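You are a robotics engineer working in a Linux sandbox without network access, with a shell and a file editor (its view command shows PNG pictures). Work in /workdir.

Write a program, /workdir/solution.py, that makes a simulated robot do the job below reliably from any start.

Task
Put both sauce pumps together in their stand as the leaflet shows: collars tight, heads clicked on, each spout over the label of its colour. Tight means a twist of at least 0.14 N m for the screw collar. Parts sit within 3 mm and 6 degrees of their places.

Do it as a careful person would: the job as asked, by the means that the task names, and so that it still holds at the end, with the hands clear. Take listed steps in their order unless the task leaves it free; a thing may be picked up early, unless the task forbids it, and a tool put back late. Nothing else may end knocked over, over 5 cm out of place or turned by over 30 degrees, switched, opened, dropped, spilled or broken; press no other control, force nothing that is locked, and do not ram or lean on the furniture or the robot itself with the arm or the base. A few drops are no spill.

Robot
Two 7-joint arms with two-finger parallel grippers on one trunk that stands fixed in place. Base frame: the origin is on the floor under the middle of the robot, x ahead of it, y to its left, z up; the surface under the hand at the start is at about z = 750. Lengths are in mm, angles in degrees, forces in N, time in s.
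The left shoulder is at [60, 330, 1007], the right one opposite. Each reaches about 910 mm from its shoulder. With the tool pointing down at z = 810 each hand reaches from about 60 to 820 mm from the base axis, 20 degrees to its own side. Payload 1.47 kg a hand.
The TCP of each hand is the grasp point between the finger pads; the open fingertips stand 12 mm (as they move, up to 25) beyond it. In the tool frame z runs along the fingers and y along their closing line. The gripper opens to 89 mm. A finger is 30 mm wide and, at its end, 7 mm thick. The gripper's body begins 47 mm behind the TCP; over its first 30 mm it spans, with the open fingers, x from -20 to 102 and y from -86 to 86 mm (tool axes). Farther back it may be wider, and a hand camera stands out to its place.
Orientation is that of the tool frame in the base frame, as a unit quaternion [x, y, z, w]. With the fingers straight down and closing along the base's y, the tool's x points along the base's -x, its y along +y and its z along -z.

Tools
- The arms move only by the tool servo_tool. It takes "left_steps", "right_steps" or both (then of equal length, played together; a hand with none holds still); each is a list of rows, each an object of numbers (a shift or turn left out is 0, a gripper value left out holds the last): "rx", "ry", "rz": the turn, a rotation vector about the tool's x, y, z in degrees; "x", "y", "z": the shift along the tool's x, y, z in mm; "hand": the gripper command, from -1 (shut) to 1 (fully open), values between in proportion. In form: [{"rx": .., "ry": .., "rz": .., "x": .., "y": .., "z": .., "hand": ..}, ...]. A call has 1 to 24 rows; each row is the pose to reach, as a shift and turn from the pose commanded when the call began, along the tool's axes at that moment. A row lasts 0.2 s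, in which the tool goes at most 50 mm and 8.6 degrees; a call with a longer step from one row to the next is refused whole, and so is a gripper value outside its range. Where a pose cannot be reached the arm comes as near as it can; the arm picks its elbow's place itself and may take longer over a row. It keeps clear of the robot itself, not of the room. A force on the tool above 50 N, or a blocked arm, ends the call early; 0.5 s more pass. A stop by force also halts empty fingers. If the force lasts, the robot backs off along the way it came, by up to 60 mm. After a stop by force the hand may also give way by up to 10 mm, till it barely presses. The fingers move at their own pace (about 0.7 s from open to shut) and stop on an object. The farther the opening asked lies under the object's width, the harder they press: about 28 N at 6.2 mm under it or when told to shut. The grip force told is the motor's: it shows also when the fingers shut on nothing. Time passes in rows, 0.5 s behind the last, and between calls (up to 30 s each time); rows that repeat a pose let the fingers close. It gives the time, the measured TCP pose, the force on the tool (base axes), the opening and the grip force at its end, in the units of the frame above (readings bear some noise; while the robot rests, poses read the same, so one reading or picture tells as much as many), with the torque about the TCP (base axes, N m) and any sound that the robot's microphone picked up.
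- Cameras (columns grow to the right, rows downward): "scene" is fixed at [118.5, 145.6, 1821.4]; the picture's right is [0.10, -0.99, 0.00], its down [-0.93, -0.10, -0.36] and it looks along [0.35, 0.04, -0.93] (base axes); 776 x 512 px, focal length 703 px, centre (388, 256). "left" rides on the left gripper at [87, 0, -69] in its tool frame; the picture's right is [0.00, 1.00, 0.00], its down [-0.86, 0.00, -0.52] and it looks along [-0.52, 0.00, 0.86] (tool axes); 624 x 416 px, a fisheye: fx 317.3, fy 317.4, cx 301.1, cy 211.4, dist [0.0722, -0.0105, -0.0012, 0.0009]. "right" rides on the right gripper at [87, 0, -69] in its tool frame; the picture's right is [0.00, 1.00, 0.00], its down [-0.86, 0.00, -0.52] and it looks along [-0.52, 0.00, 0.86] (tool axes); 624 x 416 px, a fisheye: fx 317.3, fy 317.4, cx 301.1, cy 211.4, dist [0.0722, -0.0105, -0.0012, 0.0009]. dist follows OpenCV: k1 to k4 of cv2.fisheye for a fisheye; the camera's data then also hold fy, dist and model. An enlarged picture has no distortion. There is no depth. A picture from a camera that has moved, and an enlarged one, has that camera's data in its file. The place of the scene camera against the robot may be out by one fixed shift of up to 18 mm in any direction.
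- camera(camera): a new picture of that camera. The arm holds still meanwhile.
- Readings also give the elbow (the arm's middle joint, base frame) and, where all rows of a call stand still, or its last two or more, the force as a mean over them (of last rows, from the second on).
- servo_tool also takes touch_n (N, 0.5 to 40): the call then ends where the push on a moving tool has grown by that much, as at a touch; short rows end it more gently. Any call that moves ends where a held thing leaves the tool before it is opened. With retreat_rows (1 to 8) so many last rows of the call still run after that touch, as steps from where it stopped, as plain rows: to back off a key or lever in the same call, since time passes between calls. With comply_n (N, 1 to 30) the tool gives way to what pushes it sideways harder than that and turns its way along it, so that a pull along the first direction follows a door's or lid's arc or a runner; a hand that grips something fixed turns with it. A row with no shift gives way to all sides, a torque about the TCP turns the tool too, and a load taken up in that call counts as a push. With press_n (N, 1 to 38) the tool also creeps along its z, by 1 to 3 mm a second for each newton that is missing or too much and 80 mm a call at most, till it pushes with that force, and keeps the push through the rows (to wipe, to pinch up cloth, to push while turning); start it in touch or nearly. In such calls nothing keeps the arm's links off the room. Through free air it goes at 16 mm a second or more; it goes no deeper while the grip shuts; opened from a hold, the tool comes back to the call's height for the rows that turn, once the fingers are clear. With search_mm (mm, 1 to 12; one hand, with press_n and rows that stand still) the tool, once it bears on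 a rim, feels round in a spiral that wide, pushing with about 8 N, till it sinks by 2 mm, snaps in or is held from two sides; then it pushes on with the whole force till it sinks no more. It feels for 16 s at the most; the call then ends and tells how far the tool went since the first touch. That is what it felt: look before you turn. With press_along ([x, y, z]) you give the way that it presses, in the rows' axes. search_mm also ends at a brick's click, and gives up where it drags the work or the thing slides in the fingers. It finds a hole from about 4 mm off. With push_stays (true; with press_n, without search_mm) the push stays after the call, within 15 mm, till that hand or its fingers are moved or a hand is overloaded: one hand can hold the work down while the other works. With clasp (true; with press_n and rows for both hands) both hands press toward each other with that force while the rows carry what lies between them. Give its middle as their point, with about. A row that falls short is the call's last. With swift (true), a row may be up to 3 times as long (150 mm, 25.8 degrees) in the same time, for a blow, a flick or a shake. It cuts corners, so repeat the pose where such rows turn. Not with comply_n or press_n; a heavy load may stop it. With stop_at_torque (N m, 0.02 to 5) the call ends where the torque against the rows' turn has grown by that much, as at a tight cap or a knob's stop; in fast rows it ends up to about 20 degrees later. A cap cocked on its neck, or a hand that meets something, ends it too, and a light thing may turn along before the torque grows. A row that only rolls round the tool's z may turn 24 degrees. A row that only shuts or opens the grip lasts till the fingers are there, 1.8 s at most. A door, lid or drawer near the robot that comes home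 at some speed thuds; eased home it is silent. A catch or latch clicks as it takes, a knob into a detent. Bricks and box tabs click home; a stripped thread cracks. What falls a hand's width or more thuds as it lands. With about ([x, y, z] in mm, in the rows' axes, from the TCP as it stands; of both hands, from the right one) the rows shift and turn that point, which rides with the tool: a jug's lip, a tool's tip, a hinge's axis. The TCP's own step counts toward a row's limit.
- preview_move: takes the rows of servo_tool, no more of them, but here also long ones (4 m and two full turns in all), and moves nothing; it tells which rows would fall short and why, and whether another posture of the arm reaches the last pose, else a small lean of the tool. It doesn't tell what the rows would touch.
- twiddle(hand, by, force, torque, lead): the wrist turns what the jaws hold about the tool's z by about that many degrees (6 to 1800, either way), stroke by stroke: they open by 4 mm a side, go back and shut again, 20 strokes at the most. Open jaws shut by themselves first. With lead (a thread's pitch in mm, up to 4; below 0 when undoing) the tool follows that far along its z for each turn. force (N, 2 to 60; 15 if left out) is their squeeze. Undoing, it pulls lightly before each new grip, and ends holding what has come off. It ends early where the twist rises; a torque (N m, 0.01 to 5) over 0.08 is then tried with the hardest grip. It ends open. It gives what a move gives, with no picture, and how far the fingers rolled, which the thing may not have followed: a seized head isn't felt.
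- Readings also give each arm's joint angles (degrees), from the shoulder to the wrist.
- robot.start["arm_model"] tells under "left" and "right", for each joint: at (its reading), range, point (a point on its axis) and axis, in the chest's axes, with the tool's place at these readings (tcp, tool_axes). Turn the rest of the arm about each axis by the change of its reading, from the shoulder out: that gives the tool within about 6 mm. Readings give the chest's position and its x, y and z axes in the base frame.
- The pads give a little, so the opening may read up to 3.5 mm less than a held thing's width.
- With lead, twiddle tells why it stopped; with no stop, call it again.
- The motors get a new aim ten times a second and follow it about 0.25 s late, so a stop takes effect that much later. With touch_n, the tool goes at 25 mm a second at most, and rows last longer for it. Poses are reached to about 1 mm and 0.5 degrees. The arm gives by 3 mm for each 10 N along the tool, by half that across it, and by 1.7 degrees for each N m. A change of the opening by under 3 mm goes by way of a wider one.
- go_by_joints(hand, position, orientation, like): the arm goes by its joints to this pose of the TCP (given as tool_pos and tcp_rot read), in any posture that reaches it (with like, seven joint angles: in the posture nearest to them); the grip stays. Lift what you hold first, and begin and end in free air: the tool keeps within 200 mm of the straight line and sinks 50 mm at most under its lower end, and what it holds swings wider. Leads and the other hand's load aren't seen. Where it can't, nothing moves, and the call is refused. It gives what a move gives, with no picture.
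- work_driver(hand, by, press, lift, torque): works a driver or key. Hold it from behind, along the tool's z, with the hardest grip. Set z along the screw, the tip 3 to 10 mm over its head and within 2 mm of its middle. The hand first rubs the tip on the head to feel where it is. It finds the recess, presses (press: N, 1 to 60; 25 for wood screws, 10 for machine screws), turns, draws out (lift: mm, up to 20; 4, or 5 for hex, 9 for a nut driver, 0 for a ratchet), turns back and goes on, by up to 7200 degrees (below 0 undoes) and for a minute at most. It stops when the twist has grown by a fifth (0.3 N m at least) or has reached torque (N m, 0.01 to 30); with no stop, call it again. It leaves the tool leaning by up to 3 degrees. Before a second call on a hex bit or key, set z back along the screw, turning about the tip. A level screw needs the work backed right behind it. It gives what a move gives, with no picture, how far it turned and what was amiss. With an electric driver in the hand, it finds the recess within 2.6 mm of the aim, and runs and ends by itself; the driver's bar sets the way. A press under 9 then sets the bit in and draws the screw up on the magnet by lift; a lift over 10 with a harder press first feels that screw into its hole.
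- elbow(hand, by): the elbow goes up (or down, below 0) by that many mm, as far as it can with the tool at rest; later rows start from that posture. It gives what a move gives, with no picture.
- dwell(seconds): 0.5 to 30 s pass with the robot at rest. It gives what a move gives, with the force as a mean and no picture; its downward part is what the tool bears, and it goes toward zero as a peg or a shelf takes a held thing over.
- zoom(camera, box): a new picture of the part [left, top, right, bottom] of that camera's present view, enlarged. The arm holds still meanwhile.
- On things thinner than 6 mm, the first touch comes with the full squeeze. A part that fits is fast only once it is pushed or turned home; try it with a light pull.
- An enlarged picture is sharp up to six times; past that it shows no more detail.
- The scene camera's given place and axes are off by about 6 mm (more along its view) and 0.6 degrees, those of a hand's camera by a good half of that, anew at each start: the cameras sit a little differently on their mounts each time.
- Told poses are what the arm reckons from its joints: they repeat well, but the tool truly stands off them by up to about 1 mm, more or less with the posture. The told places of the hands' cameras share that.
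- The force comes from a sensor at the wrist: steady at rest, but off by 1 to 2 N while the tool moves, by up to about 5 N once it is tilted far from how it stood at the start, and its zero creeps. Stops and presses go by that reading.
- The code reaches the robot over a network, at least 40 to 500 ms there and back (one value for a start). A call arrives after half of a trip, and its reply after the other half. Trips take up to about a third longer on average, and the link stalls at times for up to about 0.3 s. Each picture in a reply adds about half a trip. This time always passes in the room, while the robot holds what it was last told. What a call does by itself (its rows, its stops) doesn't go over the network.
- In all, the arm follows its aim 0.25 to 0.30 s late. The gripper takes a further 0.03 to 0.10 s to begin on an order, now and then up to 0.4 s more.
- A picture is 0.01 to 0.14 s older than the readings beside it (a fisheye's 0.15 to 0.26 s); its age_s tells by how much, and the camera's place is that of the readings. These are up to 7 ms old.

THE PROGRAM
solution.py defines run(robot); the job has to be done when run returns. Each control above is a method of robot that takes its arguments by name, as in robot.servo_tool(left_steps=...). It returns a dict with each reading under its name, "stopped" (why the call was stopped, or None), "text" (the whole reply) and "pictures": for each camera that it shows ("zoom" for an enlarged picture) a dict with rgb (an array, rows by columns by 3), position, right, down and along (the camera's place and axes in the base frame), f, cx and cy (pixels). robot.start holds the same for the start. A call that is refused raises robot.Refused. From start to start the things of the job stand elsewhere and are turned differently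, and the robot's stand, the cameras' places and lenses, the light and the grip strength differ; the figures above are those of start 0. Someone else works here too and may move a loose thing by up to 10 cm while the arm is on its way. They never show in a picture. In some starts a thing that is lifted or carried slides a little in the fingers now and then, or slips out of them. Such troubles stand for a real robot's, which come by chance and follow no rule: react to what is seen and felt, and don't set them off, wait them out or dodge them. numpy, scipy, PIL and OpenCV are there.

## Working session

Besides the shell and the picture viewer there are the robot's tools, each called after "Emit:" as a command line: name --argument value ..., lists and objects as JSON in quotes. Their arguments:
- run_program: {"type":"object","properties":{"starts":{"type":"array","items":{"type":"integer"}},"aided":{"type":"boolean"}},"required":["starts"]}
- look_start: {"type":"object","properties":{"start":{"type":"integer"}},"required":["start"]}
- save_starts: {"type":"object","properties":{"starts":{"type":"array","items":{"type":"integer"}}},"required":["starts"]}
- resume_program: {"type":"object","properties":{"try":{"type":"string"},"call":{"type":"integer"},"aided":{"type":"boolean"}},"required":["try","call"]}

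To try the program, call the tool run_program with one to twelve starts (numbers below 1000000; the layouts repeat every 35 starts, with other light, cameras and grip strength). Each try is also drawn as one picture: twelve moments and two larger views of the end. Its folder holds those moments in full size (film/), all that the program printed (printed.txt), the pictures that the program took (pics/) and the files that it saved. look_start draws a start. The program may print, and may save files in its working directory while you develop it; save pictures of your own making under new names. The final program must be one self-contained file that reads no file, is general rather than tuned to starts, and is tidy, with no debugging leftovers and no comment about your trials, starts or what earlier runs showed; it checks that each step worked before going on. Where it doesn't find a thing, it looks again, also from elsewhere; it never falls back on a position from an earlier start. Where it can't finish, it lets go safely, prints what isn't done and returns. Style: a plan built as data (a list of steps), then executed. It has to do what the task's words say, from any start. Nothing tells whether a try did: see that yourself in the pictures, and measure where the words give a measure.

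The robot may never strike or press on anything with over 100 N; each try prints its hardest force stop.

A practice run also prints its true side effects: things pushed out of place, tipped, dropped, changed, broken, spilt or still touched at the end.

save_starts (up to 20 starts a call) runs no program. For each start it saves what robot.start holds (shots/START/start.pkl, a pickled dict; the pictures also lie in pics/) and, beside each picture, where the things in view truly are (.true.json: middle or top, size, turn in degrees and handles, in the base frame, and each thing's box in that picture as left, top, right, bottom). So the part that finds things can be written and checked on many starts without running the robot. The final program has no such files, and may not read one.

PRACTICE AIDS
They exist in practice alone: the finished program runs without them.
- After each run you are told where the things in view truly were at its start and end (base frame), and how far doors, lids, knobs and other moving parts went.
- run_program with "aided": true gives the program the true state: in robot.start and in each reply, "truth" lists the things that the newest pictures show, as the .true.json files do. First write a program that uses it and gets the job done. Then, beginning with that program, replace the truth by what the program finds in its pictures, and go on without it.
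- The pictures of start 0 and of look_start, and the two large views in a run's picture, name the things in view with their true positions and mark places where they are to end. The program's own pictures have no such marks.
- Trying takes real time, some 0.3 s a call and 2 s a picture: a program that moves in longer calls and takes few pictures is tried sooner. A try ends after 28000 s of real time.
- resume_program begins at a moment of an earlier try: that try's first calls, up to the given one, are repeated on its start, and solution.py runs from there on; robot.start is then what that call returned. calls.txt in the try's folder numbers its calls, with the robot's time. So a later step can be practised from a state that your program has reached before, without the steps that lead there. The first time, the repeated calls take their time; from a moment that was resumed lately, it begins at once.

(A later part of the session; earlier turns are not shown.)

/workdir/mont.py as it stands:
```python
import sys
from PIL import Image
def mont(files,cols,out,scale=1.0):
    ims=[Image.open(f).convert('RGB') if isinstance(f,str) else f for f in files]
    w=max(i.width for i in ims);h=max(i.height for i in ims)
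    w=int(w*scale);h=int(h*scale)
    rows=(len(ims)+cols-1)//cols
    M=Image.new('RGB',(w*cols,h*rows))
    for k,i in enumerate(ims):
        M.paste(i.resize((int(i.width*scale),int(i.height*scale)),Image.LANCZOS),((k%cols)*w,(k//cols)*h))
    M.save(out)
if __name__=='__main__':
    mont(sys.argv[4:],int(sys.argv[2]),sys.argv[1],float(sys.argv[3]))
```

```bash
mkdir -p /workdir/src && cd /workdir && cat > src/a_geom.py <<'E'
import itertools
import math
from dataclasses import dataclass, field

import cv2
import numpy as np
from scipy import ndimage, optimize
from scipy.spatial.transform import Rotation

# ---------------------------------------------------------------- geometry
# Lengths are in mm and angles in degrees.  A pose is a 4 x 4 matrix.

X, Y, Z = np.eye(3)


def unit(v):
    v = np.asarray(v, float)
    return v / np.maximum(np.linalg.norm(v, axis=-1, keepdims=True), 1e-12)


def pose(turn=None, place=(0, 0, 0)):
    out = np.eye(4)
    if turn is not None:
        out[:3, :3] = turn
    out[:3, 3] = place
    return out


def shift(x=0.0, y=0.0, z=0.0):
    return pose(None, (x, y, z))


def spin(axis, degrees):
    return pose(Rotation.from_rotvec(unit(axis) * degrees, degrees=True).as_matrix())


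def nudge(six):
    """The pose made of a shift and a rotation vector."""
    return pose(Rotation.from_rotvec(six[3:], degrees=True).as_matrix(), six[:3])


def inverse(frame):
    turn = frame[:3, :3].T
    return pose(turn, -turn @ frame[:3, 3])


def carry(frame, points):
    return np.asarray(points, float) @ frame[:3, :3].T + frame[:3, 3]


def moved(frame, by):
    """The pose shifted along the base's axes."""
    return shift(*by) @ frame


def turn_of(frame):
    return Rotation.from_matrix(frame[:3, :3]).as_rotvec(degrees=True)


def angle(a, b):
    return math.degrees(math.acos(np.clip(unit(a) @ unit(b), -1, 1)))


def yaw_of(frame):
    return math.degrees(math.atan2(frame[1, 0], frame[0, 0]))


def heading(degrees):
    return np.array([math.cos(math.radians(degrees)), math.sin(math.radians(degrees)), 0.0])


def wrap(degrees, period=360.0):
    return (degrees + period / 2) % period - period / 2


def bend(source, target):
    """The least rotation that takes one direction to another."""
    axis = np.cross(unit(source), unit(target))
    if np.linalg.norm(axis) < 1e-9:
        axis = np.cross(source, X if abs(unit(source)[0]) < 0.9 else Y)
    return spin(axis, angle(source, target))


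def upright(x, y, z, yaw=0.0):
    return shift(x, y, z) @ spin(Z, yaw)


def tool_pose(place, yaw, pitch=0.0):
    """Fingers down, the camera's side toward `yaw`, the fingers swung toward that side by `pitch`."""
    return upright(*place, yaw) @ spin(X, 180) @ spin(Y, pitch)
E
cat > src/b_kin.py <<'E'


# ---------------------------------------------------------------- arm kinematics

class Chain:
    """One arm's joints, for many postures at once."""

    def __init__(self, model, chest):
        self.at = np.array(model["at"], float)
        self.low, self.high = np.array(model["range"], float).T
        self.points = carry(chest, model["point"])
        self.axes = unit(np.array(model["axis"], float) @ chest[:3, :3].T)
        turn = Rotation.from_matrix(np.array(model["tool_axes"], float).T).as_matrix()
        self.tool = chest @ pose(turn, model["tcp"])
        self.shoulder = self.points[0]
        self.cross = np.array([np.cross(np.eye(3), a) for a in self.axes])

    def forward(self, joints):
        """The tool's poses, and each joint's place and axis."""
        turns = np.radians(np.atleast_2d(joints) - self.at)
        count = len(turns)
        turn, place = np.tile(np.eye(3), (count, 1, 1)), np.zeros((count, 3))
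        points, axes = np.empty((count, 7, 3)), np.empty((count, 7, 3))
        for j, cross in enumerate(self.cross):
            points[:, j], axes[:, j] = turn @ self.points[j] + place, turn @ self.axes[j]
            sin, cos = np.sin(turns[:, j, None, None]), np.cos(turns[:, j, None, None])
            turn = turn @ (np.eye(3) + sin * cross + (1 - cos) * (cross @ cross))
            place = points[:, j] - turn @ self.points[j]
        frames = np.tile(np.eye(4), (count, 1, 1))
        frames[:, :3, :3], frames[:, :3, 3] = turn, place
        return frames @ self.tool, points, axes

    def plain_postures(self, targets):
        """Elbow up, the arm in the upright plane through the target, the wrist rolled to suit."""
        joints = np.tile([0.0, 15, 0, 100, 0, 80, 0], (len(targets), 1))
        ahead = self.forward(joints[0])[0][0, :3, 3] - self.shoulder
        wrist = targets[:, :3, 3] - 200 * targets[:, :3, 2] - self.shoulder
        swing = np.degrees(np.arctan2(wrist[:, 1], wrist[:, 0]) - math.atan2(ahead[1], ahead[0]))
        joints[:, 0] = wrap(swing) * np.sign(self.axes[0, 2])
        tools, _, axes = self.forward(joints)
        rest = tools[:, :3, :3].transpose(0, 2, 1) @ targets[:, :3, :3]
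        roll = np.degrees(np.arctan2(rest[:, 1, 0] - rest[:, 0, 1], rest[:, 0, 0] + rest[:, 1, 1]))
        joints[:, 6] = roll * np.sign(np.sum(axes[:, 6] * tools[:, :3, 2], axis=1))
        return joints

    def solve(self, targets, seeds=None, rounds=30):
        """Joint angles for the poses, and whether each is reached with room to spare."""
        targets = np.asarray(targets).reshape(-1, 4, 4)
        joints = self.plain_postures(targets) if seeds is None else np.array(seeds, float).reshape(-1, 7)
        low, high = self.low + JOINT_MARGIN, self.high - JOINT_MARGIN
        low[3] = ELBOW_LEAST
        for k in range(rounds + 1):
            joints = np.clip(joints, low, high)
            tools, points, axes = self.forward(joints)
            miss = targets[:, :3, :3] @ tools[:, :3, :3].transpose(0, 2, 1)
            error = np.hstack([(targets[:, :3, 3] - tools[:, :3, 3]) / 300, Rotation.from_matrix(miss).as_rotvec()])
            if k == rounds:
                break
            jacobian = np.concatenate([np.cross(axes, tools[:, None, :3, 3] - points) / 300, axes], axis=2)
            freedom = np.clip(np.minimum(joints - low, high - joints) / 6, 0.02, 1)
            pull = np.zeros_like(joints)
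            if k < rounds - 6:
                pull[:, 2] = -0.3 * np.radians(joints[:, 2])
                pull[:, 6] = -np.radians(joints[:, 6] - np.clip(joints[:, 6], low[6] + 10, high[6] - 10))
            weighted = jacobian * freedom[:, :, None]
            normal = jacobian.transpose(0, 2, 1) @ weighted + 2e-4 * np.eye(6)
            wanted = error - np.einsum("nji,nj->ni", jacobian, pull)
            step = pull + (weighted @ np.linalg.solve(normal, wanted[:, :, None]))[:, :, 0]
            joints = joints + np.degrees(step / np.maximum(1, np.abs(step).max(axis=1, keepdims=True) / 0.35))
        reached = (np.abs(error).max(axis=1) < 2e-3) & (joints[:, 5] > WRIST_LEAST)
        return joints, reached


JOINT_MARGIN = 12.0
ELBOW_LEAST = 34.0
WRIST_LEAST = 12.0
E
cat > dev.py <<'E'
import glob,os
def load(upto='z'):
    g={'__name__':'sol'}
    for f in sorted(glob.glob('/workdir/src/*.py')):
        if os.path.basename(f)[0]<=upto: exec(compile(open(f).read(),f,'exec'),g)
    return g
E
python3 - <<'E'
import dev,pickle,time
globals().update(dev.load())
np.set_printoptions(precision=1,suppress=True,linewidth=200)
s=pickle.load(open('shots/2/start.pkl','rb'))
for side in ['left','right']:
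    c=Chain(s['arm_model'][side],shift(*s['chest position']))
    t,p,a=c.forward([0,0,0,90,0,90,0]); print(t[0].round(2),p[0],a[0].round(2))
    for q4 in [0,10,20,23,26,30,34,40,50,90]:
        t,p,a=c.forward([0,0,0,q4,0,90,0]); print(q4,np.linalg.norm(p[0,4]-p[0,0]).round(1),end='; ')
    print()
c=Chain(s['arm_model']['left'],shift(*s['chest position']))
print(c.forward([-37.5, 31.9, 64.1, 96.3, -30.0, 71.3, -146.6])[0])
T=np.array([tool_pose((x,200,z),yaw,p) for x in [400,600,740,800] for z in [780,950] for yaw,p in [(180,0),(165,0),(90,0),(180,-30),(90,45)]])
t0=time.time(); q,ok=c.solve(T); print(time.time()-t0)
for t,a,b in zip(T,q,ok): print(t[:3,3],t[:3,2],a,b)
E
```

```text
[[   1.    -0.     0.   530.9]
 [  -0.    -1.     0.   330. ]
 [   0.    -0.    -1.  1130.7]
 [   0.     0.     0.     1. ]] [[  60.   330.  1007. ]
 [  60.   330.  1007. ]
 [  60.   330.  1300. ]
 [ 112.5  330.  1300. ]
 [ 455.   329.9 1377.5]
 [ 455.   329.9 1377.5]
 [ 530.9  330.  1280.5]] [[ 0.  0. -1.]
 [ 0.  1.  0.]
 [ 0.  0. -1.]
 [ 0.  1.  0.]
 [-1.  0. -0.]
 [ 0.  1. -0.]
 [-0. -0.  1.]]
0 636.1; 10 644.8; 20 648.7; 23 648.9; 26 648.7; 30 647.7; 34 645.9; 40 641.7; 50 631.0; 90 541.6; 
[[   1.     0.    -0.   531. ]
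 [   0.    -1.    -0.  -330.1]
 [  -0.     0.    -1.  1130.6]
 [   0.     0.     0.     1. ]] [[  60.  -330.  1007. ]
 [  60.  -330.  1007. ]
 [  60.  -330.  1300. ]
 [ 112.5 -330.  1300. ]
 [ 455.  -330.  1377.4]
 [ 455.  -330.  1377.4]
 [ 531.  -330.1 1280.4]] [[ 0.  0.  1.]
 [ 0.  1.  0.]
 [ 0. -0.  1.]
 [-0.  1.  0.]
 [ 1. -0. -0.]
 [-0.  1. -0.]
 [-0. -0. -1.]]
0 636.0; 10 644.7; 20 648.6; 23 648.8; 26 648.6; 30 647.6; 34 645.8; 40 641.6; 50 630.9; 90 541.5; 
[[[ -1.   -0.   -0.  600.1]
  [ -0.    1.   -0.  199.1]
  [  0.   -0.   -1.  949.6]
  [  0.    0.    0.    1. ]]]
0.0294034481048584
[400. 200. 780.] [ 0.  0. -1.] [  19.     2.3    1.9  150.9   -0.2   26.8 -159. ] True
[400. 200. 780.] [ 0.  0. -1.] [ -53.9    8.7   72.2  150.4  -17.8   28.1 -161.1] True
[400. 200. 780.] [ 0. -0. -1.] [ 20.9   2.4  -0.  150.8   0.   26.8 110.9] True
[400. 200. 780.] [ 0.5  0.  -0.9] [  14.3    1.2    1.6  154.1 -119.     9.1  -46.8] False
[400. 200. 780.] [ 0.   0.7 -0.7] [ 41.1  22.2  -1.4 127.3 -35.5  67.5 154.6] True
[400. 200. 950.] [ 0.  0. -1.] [  26.4  -19.4   -5.1  139.3   -2.    60.1 -157.4] True
[400. 200. 950.] [ 0.  0. -1.] [  59.9  -24.   -35.6  138.9  -15.6   61.9 -160.9] True
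[400. 200. 950.] [ 0. -0. -1.] [ 20.9 -19.3  -0.  139.3   0.   60.  110.9] True
[400. 200. 950.] [ 0.5  0.  -0.9] [  24.3  -37.9    0.3  163.1  -24.6   29.4 -136.5] True
[400. 200. 950.] [ 0.   0.7 -0.7] [ 41.8   2.9  -0.  121.6 -31.8  89.3 142.1] True
[600. 200. 780.] [ 0.  0. -1.] [   0.1   31.6   14.7  107.7  -11.4   42.1 -158.8] True
[600. 200. 780.] [ 0.  0. -1.] [ 43.9  36.1 -33.8 106.7  27.4  45.5 160.5] True
[600. 200. 780.] [ 0. -0. -1.] [ 13.5  30.7  -0.  107.8  -0.   41.5 103.5] True
[600. 200. 780.] [ 0.5  0.  -0.9] [  35.1   27.2  -24.8  131.7  -29.    -6.8 -134.7] False
[600. 200. 780.] [ 0.   0.7 -0.7] [ 28.6  47.2  -0.3  85.1 -39.5  76.8 138. ] True
[600. 200. 950.] [ 0.  0. -1.] [  -6.4   18.4   22.9   97.9   -7.8   65.4 -161.2] True
[600. 200. 950.] [ 0.  0. -1.] [ 60.6  27.8 -57.5  97.   24.9  69.2 162. ] True
[600. 200. 950.] [ 0. -0. -1.] [ 13.5  17.1  -0.   97.9  -0.   65.  103.5] True
[600. 200. 950.] [ 0.5  0.  -0.9] [  14.1    2.    -0.   129.1  -20.1   20.8 -148.8] True
[600. 200. 950.] [ 0.   0.7 -0.7] [ 29.6  33.7  -0.1  79.7 -37.9  92.3 127. ] True
[740. 200. 780.] [ 0.  0. -1.] [  -0.7   60.3   21.5   58.7  -20.7   64.3 -160.3] True
[740. 200. 780.] [ 0.  0. -1.] [ 29.4  64.  -36.6  57.7  35.3  67.9 161.4] True
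[740. 200. 780.] [ 0. -0. -1.] [ 10.8  58.3  -0.   59.2  -0.   62.5 100.8] True
[740. 200. 780.] [ 0.5  0.  -0.9] [  11.4   43.1   -2.    99.1  -24.9    9.1 -146. ] False
[740. 200. 780.] [ 0.   0.7 -0.7] [ 30.9  86.3 -41.5  34.   -0.2  94.4 110.4] False
[740. 200. 950.] [ 0.  0. -1.] [   1.1   58.5   31.2   34.6  -26.2   90.9 -161.8] True
[740. 200. 950.] [ 0.  0. -1.] [ 26.4  64.  -58.3  34.   50.3  96.1 163. ] False
[740. 200. 950.] [ 0. -0. -1.] [ 10.8  55.9   0.   35.5  -0.   88.6 100.8] True
[740. 200. 950.] [ 0.5  0.  -0.9] [   7.    26.1    5.4   96.5  -16.6   29.  -156.2] True
[740. 200. 950.] [ 0.   0.7 -0.7] [ 30.1  75.1 -45.7  34.   -0.2 109.4 101.1] False
[800. 200. 780.] [ 0.  0. -1.] [   6.5   79.6   19.8   34.   -20.2   81.  -163. ] False
[800. 200. 780.] [ 0.  0. -1.] [ 15.2  81.3 -34.6  34.   35.2  82.2 163. ] False
[800. 200. 780.] [ 0. -0. -1.] [  9.9  79.5   0.1  34.   -0.1  80.6 100. ] False
[800. 200. 780.] [ 0.5  0.  -0.9] [   8.9   53.     1.3   81.   -19.6   17.3 -153.3] True
[800. 200. 780.] [ 0.   0.7 -0.7] [ 22.9  93.  -41.7  34.   -0.4 112.8 108.9] False
[800. 200. 950.] [ 0.  0. -1.] [   9.2   70.5   17.5   34.   -18.5  101.5 -163. ] False
[800. 200. 950.] [ 0.  0. -1.] [ 11.7  70.7 -31.2  34.   32.1 100.5 163. ] False
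[800. 200. 950.] [ 0. -0. -1.] [  9.9  70.5   0.1  34.   -0.1 102.9 100. ] False
[800. 200. 950.] [ 0.5  0.  -0.9] [   4.2   38.4    9.3   77.3  -18.4   36.2 -157.8] True
[800. 200. 950.] [ 0.   0.7 -0.7] [  3.9 101.3 -45.8  34.   -0.1 166.   98.9] False
```

```bash
cd /workdir && python3 - <<'E'
import dev,pickle,time
globals().update(dev.load())
np.set_printoptions(precision=4,suppress=True,linewidth=200)
for side in ['left','right']:
    M=[]
    for k in range(35):
        s=pickle.load(open(f'shots/{k}/start.pkl','rb'))
        m=s['arm_model'][side]
        T=pose(np.array(m['tool_axes']).T,s[side+'_tool_pos'])
        p=s['pictures'][side]
        C=pose(np.array([p['right'],p['down'],p['along']]).T,p['position'])
        D=inverse(T)@C
        M.append(np.r_[D[:3,3],D[:3,0],D[:3,2]])
    M=np.array(M); print(side,M.mean(0),M.std(0))
print([ (k,)+tuple(int(v) for v in pickle.load(open(f'shots/{k}/start.pkl','rb'))['left_tool_pos']+pickle.load(open(f'shots/{k}/start.pkl','rb'))['right_tool_pos']) for k in range(35)])
E
cat > ortho0.py <<'E'
import pickle,numpy as np,cv2
from PIL import Image
from mont import mont
ims=[]
for k in range(35):
    s=pickle.load(open(f'shots/{k}/start.pkl','rb')); p=s['pictures']['scene']
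    ys=np.arange(1100,-800,-5.);xs=np.arange(1250,50,-5.)
    P=np.stack(np.broadcast_arrays(xs[:,None],ys[None,:],750.),-1)-p['position']
    z=P@p['along']; u=p['cx']+p['f']*(P@p['right'])/z; v=p['cy']+p['f']*(P@p['down'])/z
    im=cv2.remap(p['rgb'],u.astype('f4'),v.astype('f4'),cv2.INTER_LINEAR)
    cv2.putText(im,str(k),(3,15),0,0.5,(255,255,0),1)
    ims.append(Image.fromarray(im))
mont(ims,5,'v/a.png',1.0)
E
python3 ortho0.py
```

```text
left [ 86.654   -0.0135 -70.0842  -0.0003   1.       0.0001  -0.5172  -0.0002   0.8559] [0.534  0.5356 0.1763 0.0011 0.     0.0008 0.0005 0.0009 0.0003]
right [ 86.6338   0.0219 -69.2742  -0.0003   1.       0.0001  -0.5171  -0.0002   0.8559] [0.2908 0.2246 0.2827 0.0011 0.     0.0008 0.0004 0.0009 0.0003]
[(0, 434, 160, 1027, 369, -130, 1115), (1, 454, 86, 1012, 402, -228, 1048), (2, 372, 118, 1105, 413, -207, 1024), (3, 376, 107, 1107, 412, -350, 1077), (4, 358, 157, 1103, 428, -173, 1031), (5, 452, 94, 1038, 368, -278, 1100), (6, 392, 244, 1086, 433, -161, 1067), (7, 382, 82, 1094, 402, -227, 1031), (8, 376, 110, 1111, 415, -205, 1083), (9, 378, 101, 1079, 408, -216, 1029), (10, 438, 149, 1061, 355, -163, 1102), (11, 394, 243, 1103, 456, -74, 1021), (12, 450, 109, 1036, 398, -234, 1058), (13, 462, -11, 1018, 420, -483, 1034), (14, 459, 231, 1040, 433, -162, 1031), (15, 383, 80, 1114, 405, -224, 1094), (16, 457, 71, 1011, 584, -281, 1010), (17, 379, 96, 1073, 350, -174, 1103), (18, 452, 98, 1015, 399, -295, 1115), (19, 452, 96, 1050, 386, -254, 1115), (20, 185, 710, 1076, 385, 71, 1064), (21, 482, 374, 1068, 455, -80, 1026), (22, 385, 70, 1055, 423, -325, 1064), (23, 396, 239, 1047, 417, -200, 1057), (24, 415, 204, 1093, 380, -93, 1077), (25, 375, 109, 1087, 511, -327, 1031), (26, 389, 34, 1073, 465, -439, 1029), (27, 477, 380,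 1028, 446, -121, 1026), (28, 509, 378, 1019, 385, -71, 1090), (29, 454, 89, 1047, 400, -346, 1056), (30, 436, 308, 1045, 456, -77, 1046), (31, 475, 128, 1049, 415, -203, 1062), (32, 415, 204, 1069, 432, -163, 1029), (33, 369, 130, 1112, 475, -244, 1015), (34, 413, 207, 1019, 453, -91, 1026)]
```

View /workdir/v/a.png

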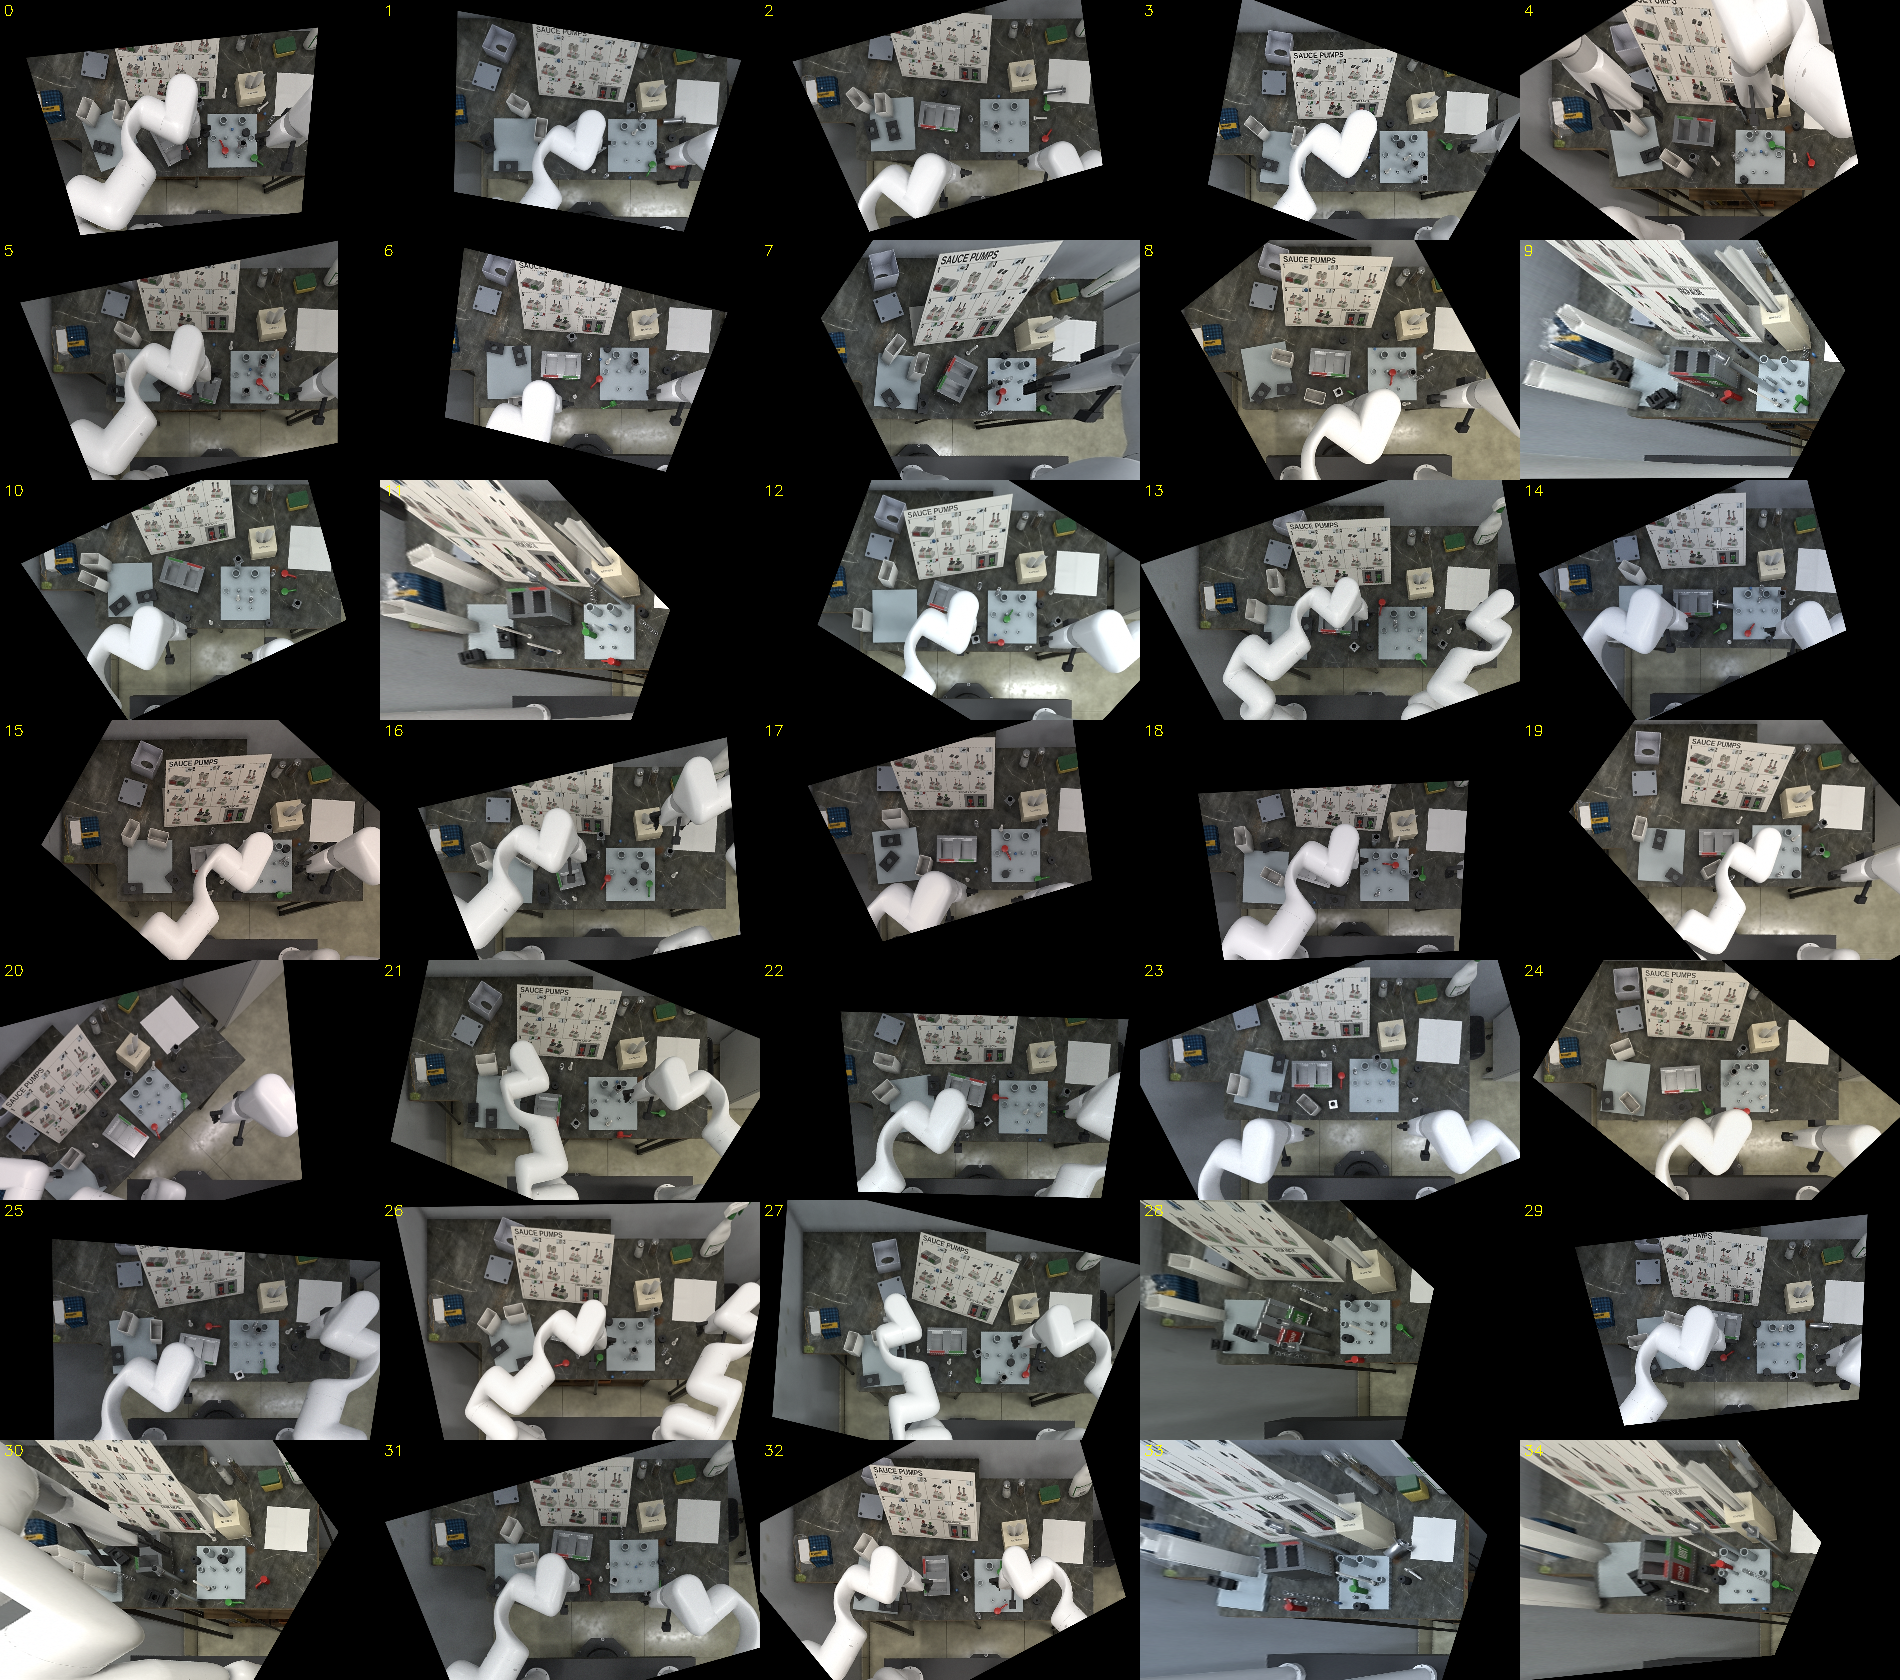

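```bash
cd /workdir && python3 - <<'E'
s=open('src/b_kin.py').read()
s=s.replace("reached = (np.abs(error).max(axis=1) < 2e-3) & (joints[:, 5] > WRIST_LEAST)","reached = np.abs(error).max(axis=1) < 2e-3").replace("WRIST_LEAST = 12.0\n","")
open('src/b_kin.py','w').write(s)
E
cat > src/c_hand.py <<'E'


# ---------------------------------------------------------------- pictures and hands

TABLE = 750.0
MAT = 758.0
OPEN_GAP = 88.7
MOUNT = pose(np.array([[0, 1, 0], [-0.8559, 0, -0.5171], [-0.5171, 0, 0.8559]]).T, (86.6, 0, -69.5))


class Trouble(Exception):
    """A step did not work."""


class Lens:
    """What is known of a hand's camera beyond its told place."""

    def __init__(self, data):
        self.matrix = np.array([[data["f"], 0, data["cx"]], [0, data["fy"], data["cy"]], [0, 0, 1]])
        self.dist = np.array(data["dist"], float)
        self.size = data["rgb"].shape[1::-1]
        self.offset = np.eye(4)

    def box(self, centre, half):
        """The fisheye's box that gives a zoom round a direction (both as tangents)."""
        corners = np.array([[[centre[0] + a * half, centre[1] + b * half] for a in (-1, 1) for b in (-0.6, 0.6)]])
        pixels = cv2.fisheye.distortPoints(corners, self.matrix, self.dist)[0]
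        low = np.clip(pixels.min(axis=0), 0, np.array(self.size) - 24)
        high = np.clip(pixels.max(axis=0), low + 24, self.size)
        return [int(round(v)) for v in (*low, *high)]


class View:
    """An enlarged picture with its camera."""

    def __init__(self, data, lens, tool, gap):
        self.rgb = np.ascontiguousarray(data["rgb"])
        turn = Rotation.from_matrix(np.array([data["right"], data["down"], data["along"]]).T).as_matrix()
        self.told = pose(turn, data["position"])
        self.matrix = np.array([[data["f"], 0, data["cx"] - 0.5], [0, data["f"], data["cy"] - 0.5], [0, 0, 1]])
        self.lens, self.tool, self.gap = lens, tool, gap

    @property
    def frame(self):
        return self.told @ self.lens.offset

    @property
    def eye(self):
        return self.frame[:3, 3]

    def project(self, points):
        """Pixels and depths of points in the base frame."""
        local = carry(inverse(self.frame), points) @ self.matrix.T
        return local[..., :2] / np.maximum(local[..., 2:], 1e-6), local[..., 2]


class Hand:
    """One arm with its gripper and camera."""

    def __init__(self, robot, side):
        start = robot.start
        self.robot, self.side = robot, side
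        chest = pose(np.array(start["chest axes"], float).T, start["chest position"])
        self.chain = Chain(start["arm_model"][side], chest)
        self.lens = Lens(start["pictures"][side])
        self.read(start)

    def read(self, reply):
        def value(name):
            return np.array(reply[f"{self.side}_{name}"], float)

        self.pose = pose(Rotation.from_quat(value("tcp_rot")).as_matrix(), value("tool_pos"))
        self.joints, self.force, self.moment = value("joint angles"), value("contact_force"), value("moment")
        self.gap, self.squeeze = float(value("finger_gap")), float(value("grip_force"))
        return reply

    def jump(self, target, joints):
        """Go by the joints."""
        self.read(self.robot.go_by_joints(
            hand=self.side, position=[float(v) for v in target[:3, 3]],
            orientation=[float(v) for v in Rotation.from_matrix(target[:3, :3]).as_quat()],
            like=[float(v) for v in joints]))

    def servo(self, rows, **options):
        return self.read(self.robot.servo_tool(**{f"{self.side}_steps": rows}, **options))

    def rows_to(self, target, pace=30.0, turn_pace=6.0):
        step = inverse(self.pose) @ target
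        way, turn = step[:3, 3], turn_of(step)
        count = math.ceil(max(np.linalg.norm(way) / pace, np.linalg.norm(turn) / turn_pace, 1))
        names = ("x", "y", "z", "rx", "ry", "rz")
        return [dict(zip(names, (float(v) * k / count for v in (*way, *turn)))) for k in range(1, count + 1)]

    def glide(self, target, pace=30.0, **options):
        """Go in a straight line."""
        while True:
            rows = self.rows_to(target, pace)
            reply = self.servo(rows[:24], **options)
            if len(rows) <= 24 or reply["stopped"]:
                return reply

    def grip(self, gap):
        return self.servo([{"hand": float(np.clip(2 * gap / OPEN_GAP - 1, -1, 1))}])

    def zoom(self, centre, half):
        reply = self.robot.zoom(camera=self.side, box=self.lens.box(centre, half))
        return View(reply["pictures"]["zoom"], self.lens, self.pose, self.gap)

    def look_at(self, points, margin=0.0):
        """An enlarged picture that takes in the points."""
        local = carry(inverse(self.pose @ MOUNT @ self.lens.offset), points).reshape(-1, 3)
        tangents = local[:, :2] / local[:, 2:]
        low, high = tangents.min(axis=0), tangents.max(axis=0)
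        return self.zoom((low + high) / 2, max((high - low).max() / 2 + margin / local[:, 2].min(), 0.16))
E
cat > build.py <<'E'
import sys,glob,os
# usage: build.py [letters] [extra files...]  -> solution.py
args=sys.argv[1:]
upto=args[0] if args else 'z'
txt=''.join(open(f).read() for f in sorted(glob.glob('/workdir/src/*.py')) if os.path.basename(f)[0]<=upto)
for f in args[1:]: txt+='\n\n'+open(f).read()
open('/workdir/solution.py','w').write(txt)
compile(txt,'solution.py','exec'); print(len(txt.splitlines()),'lines')
E
mkdir -p exp; cat > exp/collect.py <<'E'
import pickle,time
def run(robot):
    t0=time.time()
    hands={s:Hand(robot,s) for s in ('left','right')}
    rec=[]
    def keep(tag,h,v):
        rec.append(dict(tag=tag,side=h.side,rgb=v.rgb,told=v.told,matrix=v.matrix,tool=v.tool,gap=v.gap,joints=h.joints))
    def go(h,T):
        q,ok=h.chain.solve(T)
        if not ok[0]: return False
        h.jump(T,q[0]); return True
    def park(h):
        sg=1 if h.side=='left' else -1
        go(h,tool_pose(h.chain.shoulder+330*heading(sg*55)+[0,0,130],sg*55-sg*90))
    for h in hands.values():
        T=h.pose.copy(); T[2,3]=1120
        rows=h.rows_to(T); rows[0]['hand']=-1
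        h.servo(rows)
    for h in hands.values(): park(h)
    tr=robot.start['truth']
    P=np.array([t['centre'][:2] for t in tr]); c=P.mean(0)
    u=np.linalg.svd(P-c)[2][0]; u*=np.sign(u[1]); ang=math.degrees(math.atan2(u[1],u[0]))-90
    if abs(ang)<20: ang=0
    U,V=heading(ang+90),heading(ang)
    st=[t for t in tr if t['name']=='pump stand'][0]
    c=np.array([*c,0]); a=(P@U[:2]); mid=(a.min()+a.max())/2; c=c+U*(mid-c@U)
    for side in ('left','right'):
        h=hands[side]; sg=1 if side=='left' else -1
        for az in (-15*sg,20):
            go(h,tool_pose(h.chain.shoulder+430*heading(az)+[0,0,150],az+150*sg))
            keep('over',h,h.zoom((0,-0.1),1.2))
        for row,(v,yaw) in enumerate([(-90,180),(80,0)]):
            cols=[525,375,225,75]
            for k in (cols if row==0 else cols[::-1]):
                p=c+U*k*sg+V*v+[0,0,1010]
                for _ in range(40):
                    if go(h,tool_pose(p,ang+yaw-(30*sg if row==0 else 0))): break
                    p=p+unit((h.chain.shoulder-p)*[1,1,0])*15
                keep('survey',h,h.zoom((0,-0.2),0.8))
        park(h)
    pickle.dump(rec,open('views.pkl','wb'))
    print('real',time.time()-t0)
E
python3 build.py c exp/collect.py
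```

```text
323 lines
```

Emit:
run_program --starts '[2,14,20]' --aided true

```text
start 2: the program ran to its end; ended at 84 s after 46 calls; force stops 0; side effects: none; picture: runs/007_start2/film.png
truly, at the start (base frame, mm): pump stand middle [656.0, 205.0, 774.0], turned -97.0 degrees; sauce jar middle [729.0, 576.0, 800.0], turned -52.0 degrees; jar lid middle [598.0, 541.0, 767.0], turned 105.0 degrees; pump barrel middle [590.0, -63.0, 811.0], turned -28.0 degrees; valve ball middle [476.0, -155.0, 757.0], turned 75.0 degrees; pump spring middle [514.0, 74.0, 781.0], turned -9.0 degrees; pump plunger middle [538.0, 173.0, 784.0], turned -105.0 degrees; sauce jar middle [703.0, 465.0, 802.0], turned -86.0 degrees; jar lid middle [593.0, 436.0, 767.0], turned -77.0 degrees; pump barrel middle [783.0, -350.0, 766.0], turned 5.0 degrees; valve ball middle [764.0, -81.0, 757.0], turned -24.0 degrees; pump spring middle [646.0, 56.0, 781.0], turned -100.0 degrees; pump plunger middle [655.0, -284.0, 758.0], turned 176.0 degrees; screw collar middle [784.0, 190.0, 758.0], turned 81.0 degrees; red pump head middle [571.0, -318.0, 762.0], turned 55.0 degrees; screw collar middle [472.0, -83.0, 762.0], turned 120.0 degrees
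truly, at the end (base frame, mm): pump stand middle [656.0, 205.0, 774.0], turned -97.0 degrees; sauce jar middle [729.0, 576.0, 800.0], turned -52.0 degrees; jar lid middle [598.0, 541.0, 767.0], turned 105.0 degrees; pump barrel middle [590.0, -63.0, 811.0], turned -28.0 degrees; valve ball middle [476.0, -155.0, 757.0], turned 75.0 degrees; pump spring middle [514.0, 74.0, 781.0], turned -9.0 degrees; pump plunger middle [538.0, 173.0, 784.0], turned -105.0 degrees; sauce jar middle [703.0, 465.0, 802.0], turned -86.0 degrees; jar lid middle [593.0, 436.0, 767.0], turned -77.0 degrees; pump barrel middle [783.0, -350.0, 766.0], turned 5.0 degrees; valve ball middle [764.0, -81.0, 757.0], turned -24.0 degrees; pump spring middle [646.0, 56.0, 781.0], turned -100.0 degrees; pump plunger middle [655.0, -284.0, 758.0], turned 176.0 degrees; screw collar middle [784.0, 190.0, 758.0], turned 81.0 degrees; red pump head middle [571.0, -318.0, 762.0], turned 55.0 degrees; screw collar middle [472.0, -83.0, 762.0], turned 120.0 degrees
real 127.05059957504272

start 14: the program ran to its end; ended at 73 s after 46 calls; force stops 0; side effects: none; picture: runs/007_start14/film.png
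truly, at the start (base frame, mm): pump stand middle [615.0, 235.0, 774.0], turned -90.0 degrees; sauce jar middle [752.0, 523.0, 798.0], turned -25.0 degrees; jar lid middle [618.0, 373.0, 763.0], turned 89.0 degrees; pump barrel middle [639.0, -181.0, 811.0], turned 178.0 degrees; valve ball middle [576.0, 112.0, 757.0], turned -109.0 degrees; pump spring middle [683.0, -94.0, 789.0], turned -33.0 degrees; pump plunger middle [429.0, 60.0, 784.0], turned -5.0 degrees; sauce jar middle [466.0, 597.0, 802.0], turned 92.0 degrees; jar lid middle [468.0, 243.0, 759.0], turned 56.0 degrees; pump barrel middle [605.0, 89.0, 785.0], turned -7.0 degrees; valve ball middle [695.0, -44.0, 765.0], turned 45.0 degrees; pump spring middle [632.0, -87.0, 789.0], turned 18.0 degrees; pump plunger middle [624.0, -245.0, 784.0], turned 77.0 degrees; screw collar middle [438.0, -137.0, 764.0], turned 125.0 degrees; red pump head middle [489.0, -43.0, 770.0], turned 58.0 degrees; screw collar middle [683.0, 93.0, 758.0], turned 94.0 degrees
truly, at the end (base frame, mm): pump stand middle [615.0, 235.0, 774.0], turned -90.0 degrees; sauce jar middle [752.0, 523.0, 798.0], turned -25.0 degrees; jar lid middle [618.0, 373.0, 763.0], turned 89.0 degrees; pump barrel middle [639.0, -181.0, 811.0], turned 178.0 degrees; valve ball middle [576.0, 112.0, 757.0], turned -109.0 degrees; pump spring middle [683.0, -94.0, 789.0], turned -33.0 degrees; pump plunger middle [429.0, 60.0, 784.0], turned -5.0 degrees; sauce jar middle [466.0, 597.0, 802.0], turned 92.0 degrees; jar lid middle [468.0, 243.0, 759.0], turned 56.0 degrees; pump barrel middle [605.0, 89.0, 785.0], turned -7.0 degrees; valve ball middle [695.0, -44.0, 765.0], turned 45.0 degrees; pump spring middle [632.0, -87.0, 789.0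], turned 18.0 degrees; pump plunger middle [624.0, -245.0, 784.0], turned 77.0 degrees; screw collar middle [438.0, -137.0, 764.0], turned 125.0 degrees; red pump head middle [489.0, -43.0, 770.0], turned 58.0 degrees; screw collar middle [683.0, 93.0, 758.0], turned 94.0 degrees
real 121.2602186203003

start 20: the program ran to its end; ended at 61 s after 46 calls; force stops 0; side effects: none; picture: runs/007_start20/film.png
truly, at the start (base frame, mm): pump stand middle [371.0, 465.0, 774.0], turned 54.0 degrees; sauce jar middle [21.0, 730.0, 802.0], turned 176.0 degrees; jar lid middle [245.0, 900.0, 759.0], turned -152.0 degrees; pump barrel middle [639.0, 450.0, 803.0], turned 173.0 degrees; valve ball middle [542.0, 306.0, 765.0], turned 136.0 degrees; pump spring middle [480.0, 234.0, 789.0], turned -22.0 degrees; pump plunger middle [328.0, 613.0, 784.0], turned 20.0 degrees; sauce jar middle [258.0, 711.0, 802.0], turned 52.0 degrees; jar lid middle [175.0, 585.0, 765.0], turned 110.0 degrees; pump barrel middle [761.0, 236.0, 803.0], turned 49.0 degrees; valve ball middle [520.0, 396.0, 765.0], turned -163.0 degrees; pump spring middle [443.0, 255.0, 789.0], turned 175.0 degrees; pump plunger middle [708.0, 335.0, 792.0], turned -6.0 degrees; screw collar middle [488.0, 580.0, 758.0], turned -147.0 degrees; red pump head middle [398.0, 318.0, 770.0], turned -64.0 degrees; screw collar middle [714.0, 186.0, 758.0], turned -62.0 degrees
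truly, at the end (base frame, mm): pump stand middle [371.0, 465.0, 774.0], turned 54.0 degrees; sauce jar middle [21.0, 730.0, 802.0], turned 176.0 degrees; jar lid middle [245.0, 900.0, 759.0], turned -152.0 degrees; pump barrel middle [639.0, 450.0, 803.0], turned 173.0 degrees; valve ball middle [542.0, 306.0, 765.0], turned 136.0 degrees; pump spring middle [480.0, 234.0, 789.0], turned -22.0 degrees; pump plunger middle [328.0, 613.0, 784.0], turned 20.0 degrees; sauce jar middle [258.0, 711.0, 802.0], turned 52.0 degrees; jar lid middle [175.0, 585.0, 765.0], turned 110.0 degrees; pump barrel middle [761.0, 236.0, 803.0], turned 49.0 degrees; valve ball middle [520.0, 396.0, 765.0], turned -163.0 degrees; pump spring middle [443.0, 255.0, 789.0], turned 175.0 degrees; pump plunger middle [708.0, 335.0, 792.0], turned -6.0 degrees; screw collar middle [488.0, 580.0, 758.0], turned -147.0 degrees; red pump head middle [398.0, 318.0, 770.0], turned -64.0 degrees; screw collar middle [714.0, 186.0, 758.0], turned -62.0 degrees
real 108.12203478813171
```

```bash
cd /workdir; ls runs; ls -la --time-style=full-iso runs/*_start{2,14,20}/ | grep -v '^d\|total'; tail -n 3 runs/*_start{2,14,20}/printed.txt | cut -c1-300; ls
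```

```text
002_start1
004_start1
005_start1
006_start2
007_start14
007_start2
007_start20
runs/006_start2/:
-rw-r--r-- 1 agent agent     165 1970-01-01 00:00:00.000000000 +0000 calls.txt
-rw-r--r-- 1 agent agent 1153608 1970-01-01 00:00:00.000000000 +0000 film.png
-rw-r--r-- 1 agent agent    7102 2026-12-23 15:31:54.607482488 +0000 printed.txt
-rw-r--r-- 1 agent agent    1289 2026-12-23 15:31:40.985578558 +0000 solution.py

runs/007_start14/:
-rw-r--r-- 1 agent agent      881 1970-01-01 00:00:00.000000000 +0000 calls.txt
-rw-r--r-- 1 agent agent  1717478 1970-01-01 00:00:00.000000000 +0000 film.png
-rw-r--r-- 1 agent agent       23 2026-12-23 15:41:41.251456142 +0000 printed.txt
-rw-r--r-- 1 agent agent    12956 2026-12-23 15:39:38.487479117 +0000 solution.py
-rw-r--r-- 1 agent agent 23374629 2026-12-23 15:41:41.251456142 +0000 views.pkl

runs/007_start2/:
-rw-r--r-- 1 agent agent      881 1970-01-01 00:00:00.000000000 +0000 calls.txt
-rw-r--r-- 1 agent agent  1666316 1970-01-01 00:00:00.000000000 +0000 film.png
-rw-r--r-- 1 agent agent       24 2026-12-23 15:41:53.723455582 +0000 printed.txt
-rw-r--r-- 1 agent agent    12956 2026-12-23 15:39:45.407768003 +0000 solution.py
-rw-r--r-- 1 agent agent 23374629 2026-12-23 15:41:53.723455582 +0000 views.pkl

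runs/007_start20/:
-rw-r--r-- 1 agent agent      881 1970-01-01 00:00:00.000000000 +0000 calls.txt
-rw-r--r-- 1 agent agent  1604879 1970-01-01 00:00:00.000000000 +0000 film.png
-rw-r--r-- 1 agent agent       24 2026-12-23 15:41:29.691456661 +0000 printed.txt
-rw-r--r-- 1 agent agent    12956 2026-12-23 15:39:40.400620354 +0000 solution.py
-rw-r--r-- 1 agent agent 23374629 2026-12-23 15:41:29.691456661 +0000 views.pkl
==> runs/006_start2/printed.txt <==
--- camera 1.46 ['left']
taken
[{'name': 'pump stand', 'centre': [656.0, 205.0, 774.0], 'size': [190.0, 124.0, 48.0], 'yaw': -97.0, 'tilt': 0, 'foot_top_z': [750.0, 798.0]}, {'name': 'sauce jar', 'centre': [729.0, 576.0, 800.0], 'size': [52.0, 92.0, 88.0], 'yaw': -52.0, 'tilt': 8, 'foot_top_z': [750.0, 850.0]}, {'name': 'jar lid'

==> runs/007_start2/printed.txt <==
real 127.05059957504272

==> runs/007_start14/printed.txt <==
real 121.2602186203003

==> runs/007_start20/printed.txt <==
real 108.12203478813171
build.py
dev.py
exp
mont.py
ortho0.py
pics
runs
shots
solution.py
src
start0
truth.py
v
```

```bash
cd /workdir; df -h . | tail -1; du -sh runs; python3 - <<'E'
import pickle,dev
from PIL import Image
from mont import mont
globals().update(dev.load())
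np.set_printoptions(precision=2,suppress=True,linewidth=200)
R=pickle.load(open('runs/007_start14/views.pkl','rb'))
mont([Image.fromarray(r['rgb']) for r in R],5,'v/a.png',0.6)
for r in R:
    D=inverse(r['tool']@MOUNT)@r['told']
    print(r['side'],r['matrix'][0,0],r['matrix'][:2,2],(inverse(r['tool'])@r['told'])[:3,3],turn_of(D),r['joints'])
E
```

```text
/dev/vda        252G  1.7G   80G   2% /
144M	runs
left 246.2 [310.5 338. ] [ 86.83   0.36 -69.8 ] [-0.01 -0.   -0.07] [ 10.7  -6.9   3.9  93.1   0.4  93.8 149.5]
left 246.2 [310.5 338. ] [ 86.13   0.43 -69.83] [ 0.06 -0.03 -0.04] [-18.9  -6.6  -0.9  92.8   0.1  94.  150.1]
left 358.8 [310.6 385.2] [ 86.16   0.08 -69.52] [ 0.01 -0.11 -0.03] [-41.4  19.3   1.4  84.9  -0.4  75.7 110.4]
left 358.8 [310.6 385.2] [ 86.92   0.55 -70.1 ] [-0.05  0.01 -0.09] [-32.    2.8   5.3 106.6  -0.2  70.6 123.3]
left 358.8 [310.6 385.2] [ 86.98   1.4  -69.9 ] [-0.08 -0.16 -0.11] [-10.7  -6.4   1.5 117.    0.   69.3 140.6]
left 358.8 [310.6 385.2] [ 86.53   0.35 -69.75] [-0.03 -0.12 -0.05] [  6.3  -6.1   3.8 116.6   0.3  69.5 159.8]
left 358.8 [310.6 385.2] [ 86.7   -0.77 -69.6 ] [ 0.    0.11 -0.04] [ 7.1 28.7  0.5 71.  -0.2 80.3  7.5]
left 358.8 [310.6 385.2] [ 87.1   -0.77 -70.  ] [-0.01  0.08 -0.02] [-4.6 28.4 -2.8 71.6  1.4 80.1 -7.4]
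left 358.8 [310.6 385.2] [ 87.    -1.33 -69.7 ] [ 0.02  0.04 -0.11] [-18.9  38.7  -1.9  55.3   1.3  86.1 -20.5]
left 358.8 [310.6 385.2] [ 87.03  -0.87 -68.13] [-0.14  0.14 -0.05] [-30.1  47.7  -3.2  40.    2.4  92.3 -32.2]
right 246.2 [310.5 338. ] [ 86.5   -0.06 -69.31] [ 0.04  0.01 -0.04] [  8.3  -6.8   6.2  92.9   0.5  93.9 149.2]
right 246.2 [310.5 338. ] [ 86.42   0.11 -69.37] [ 0.08 -0.07 -0.02] [ 17.9  -6.7   2.   92.9   0.   93.9 149.9]
right 358.8 [310.6 385.2] [ 86.58   0.28 -69.12] [-0.   -0.09 -0.02] [ -1.7  -7.1  -0.9 117.5   0.1  69.7 147.4]
right 358.8 [310.6 385.2] [ 86.43  -0.17 -69.43] [ 0.04 -0.04 -0.05] [-35.7  -5.9  50.3 113.9   4.8  70.  163. ]
right 358.8 [310.6 385.2] [ 86.48  -0.04 -69.34] [ 0.09 -0.03  0.06] [ -30.9   25.5   76.9   98.2  -25.6   77.2 -159.2]
right 358.8 [310.6 385.2] [ 87.     1.44 -69.43] [-0.19 -0.   -0.09] [  31.6   30.3   18.9   70.2   -9.5   81.1 -160.3]
right 358.8 [310.6 385.2] [ 86.62  -0.16 -69.65] [ 0.04  0.02 -0.06] [36.8 51.2 -4.6 33.8  3.6 95.3 34.3]
right 358.8 [310.6 385.2] [ 86.72   0.11 -69.35] [ 0.04 -0.01  0.03] [26.6 51.  -4.9 34.3  3.8 95.1 23.8]
right 358.8 [310.6 385.2] [ 86.33  -0.33 -69.05] [0.02 0.11 0.05] [13.1 31.1 -1.2 67.2  0.6 81.8 11.9]
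right 358.8 [310.6 385.2] [ 86.62  -0.5  -69.25] [ 0.02  0.16 -0.06] [-1.4 27.5 -0.3 73.   0.1 79.8 -1.7]
```

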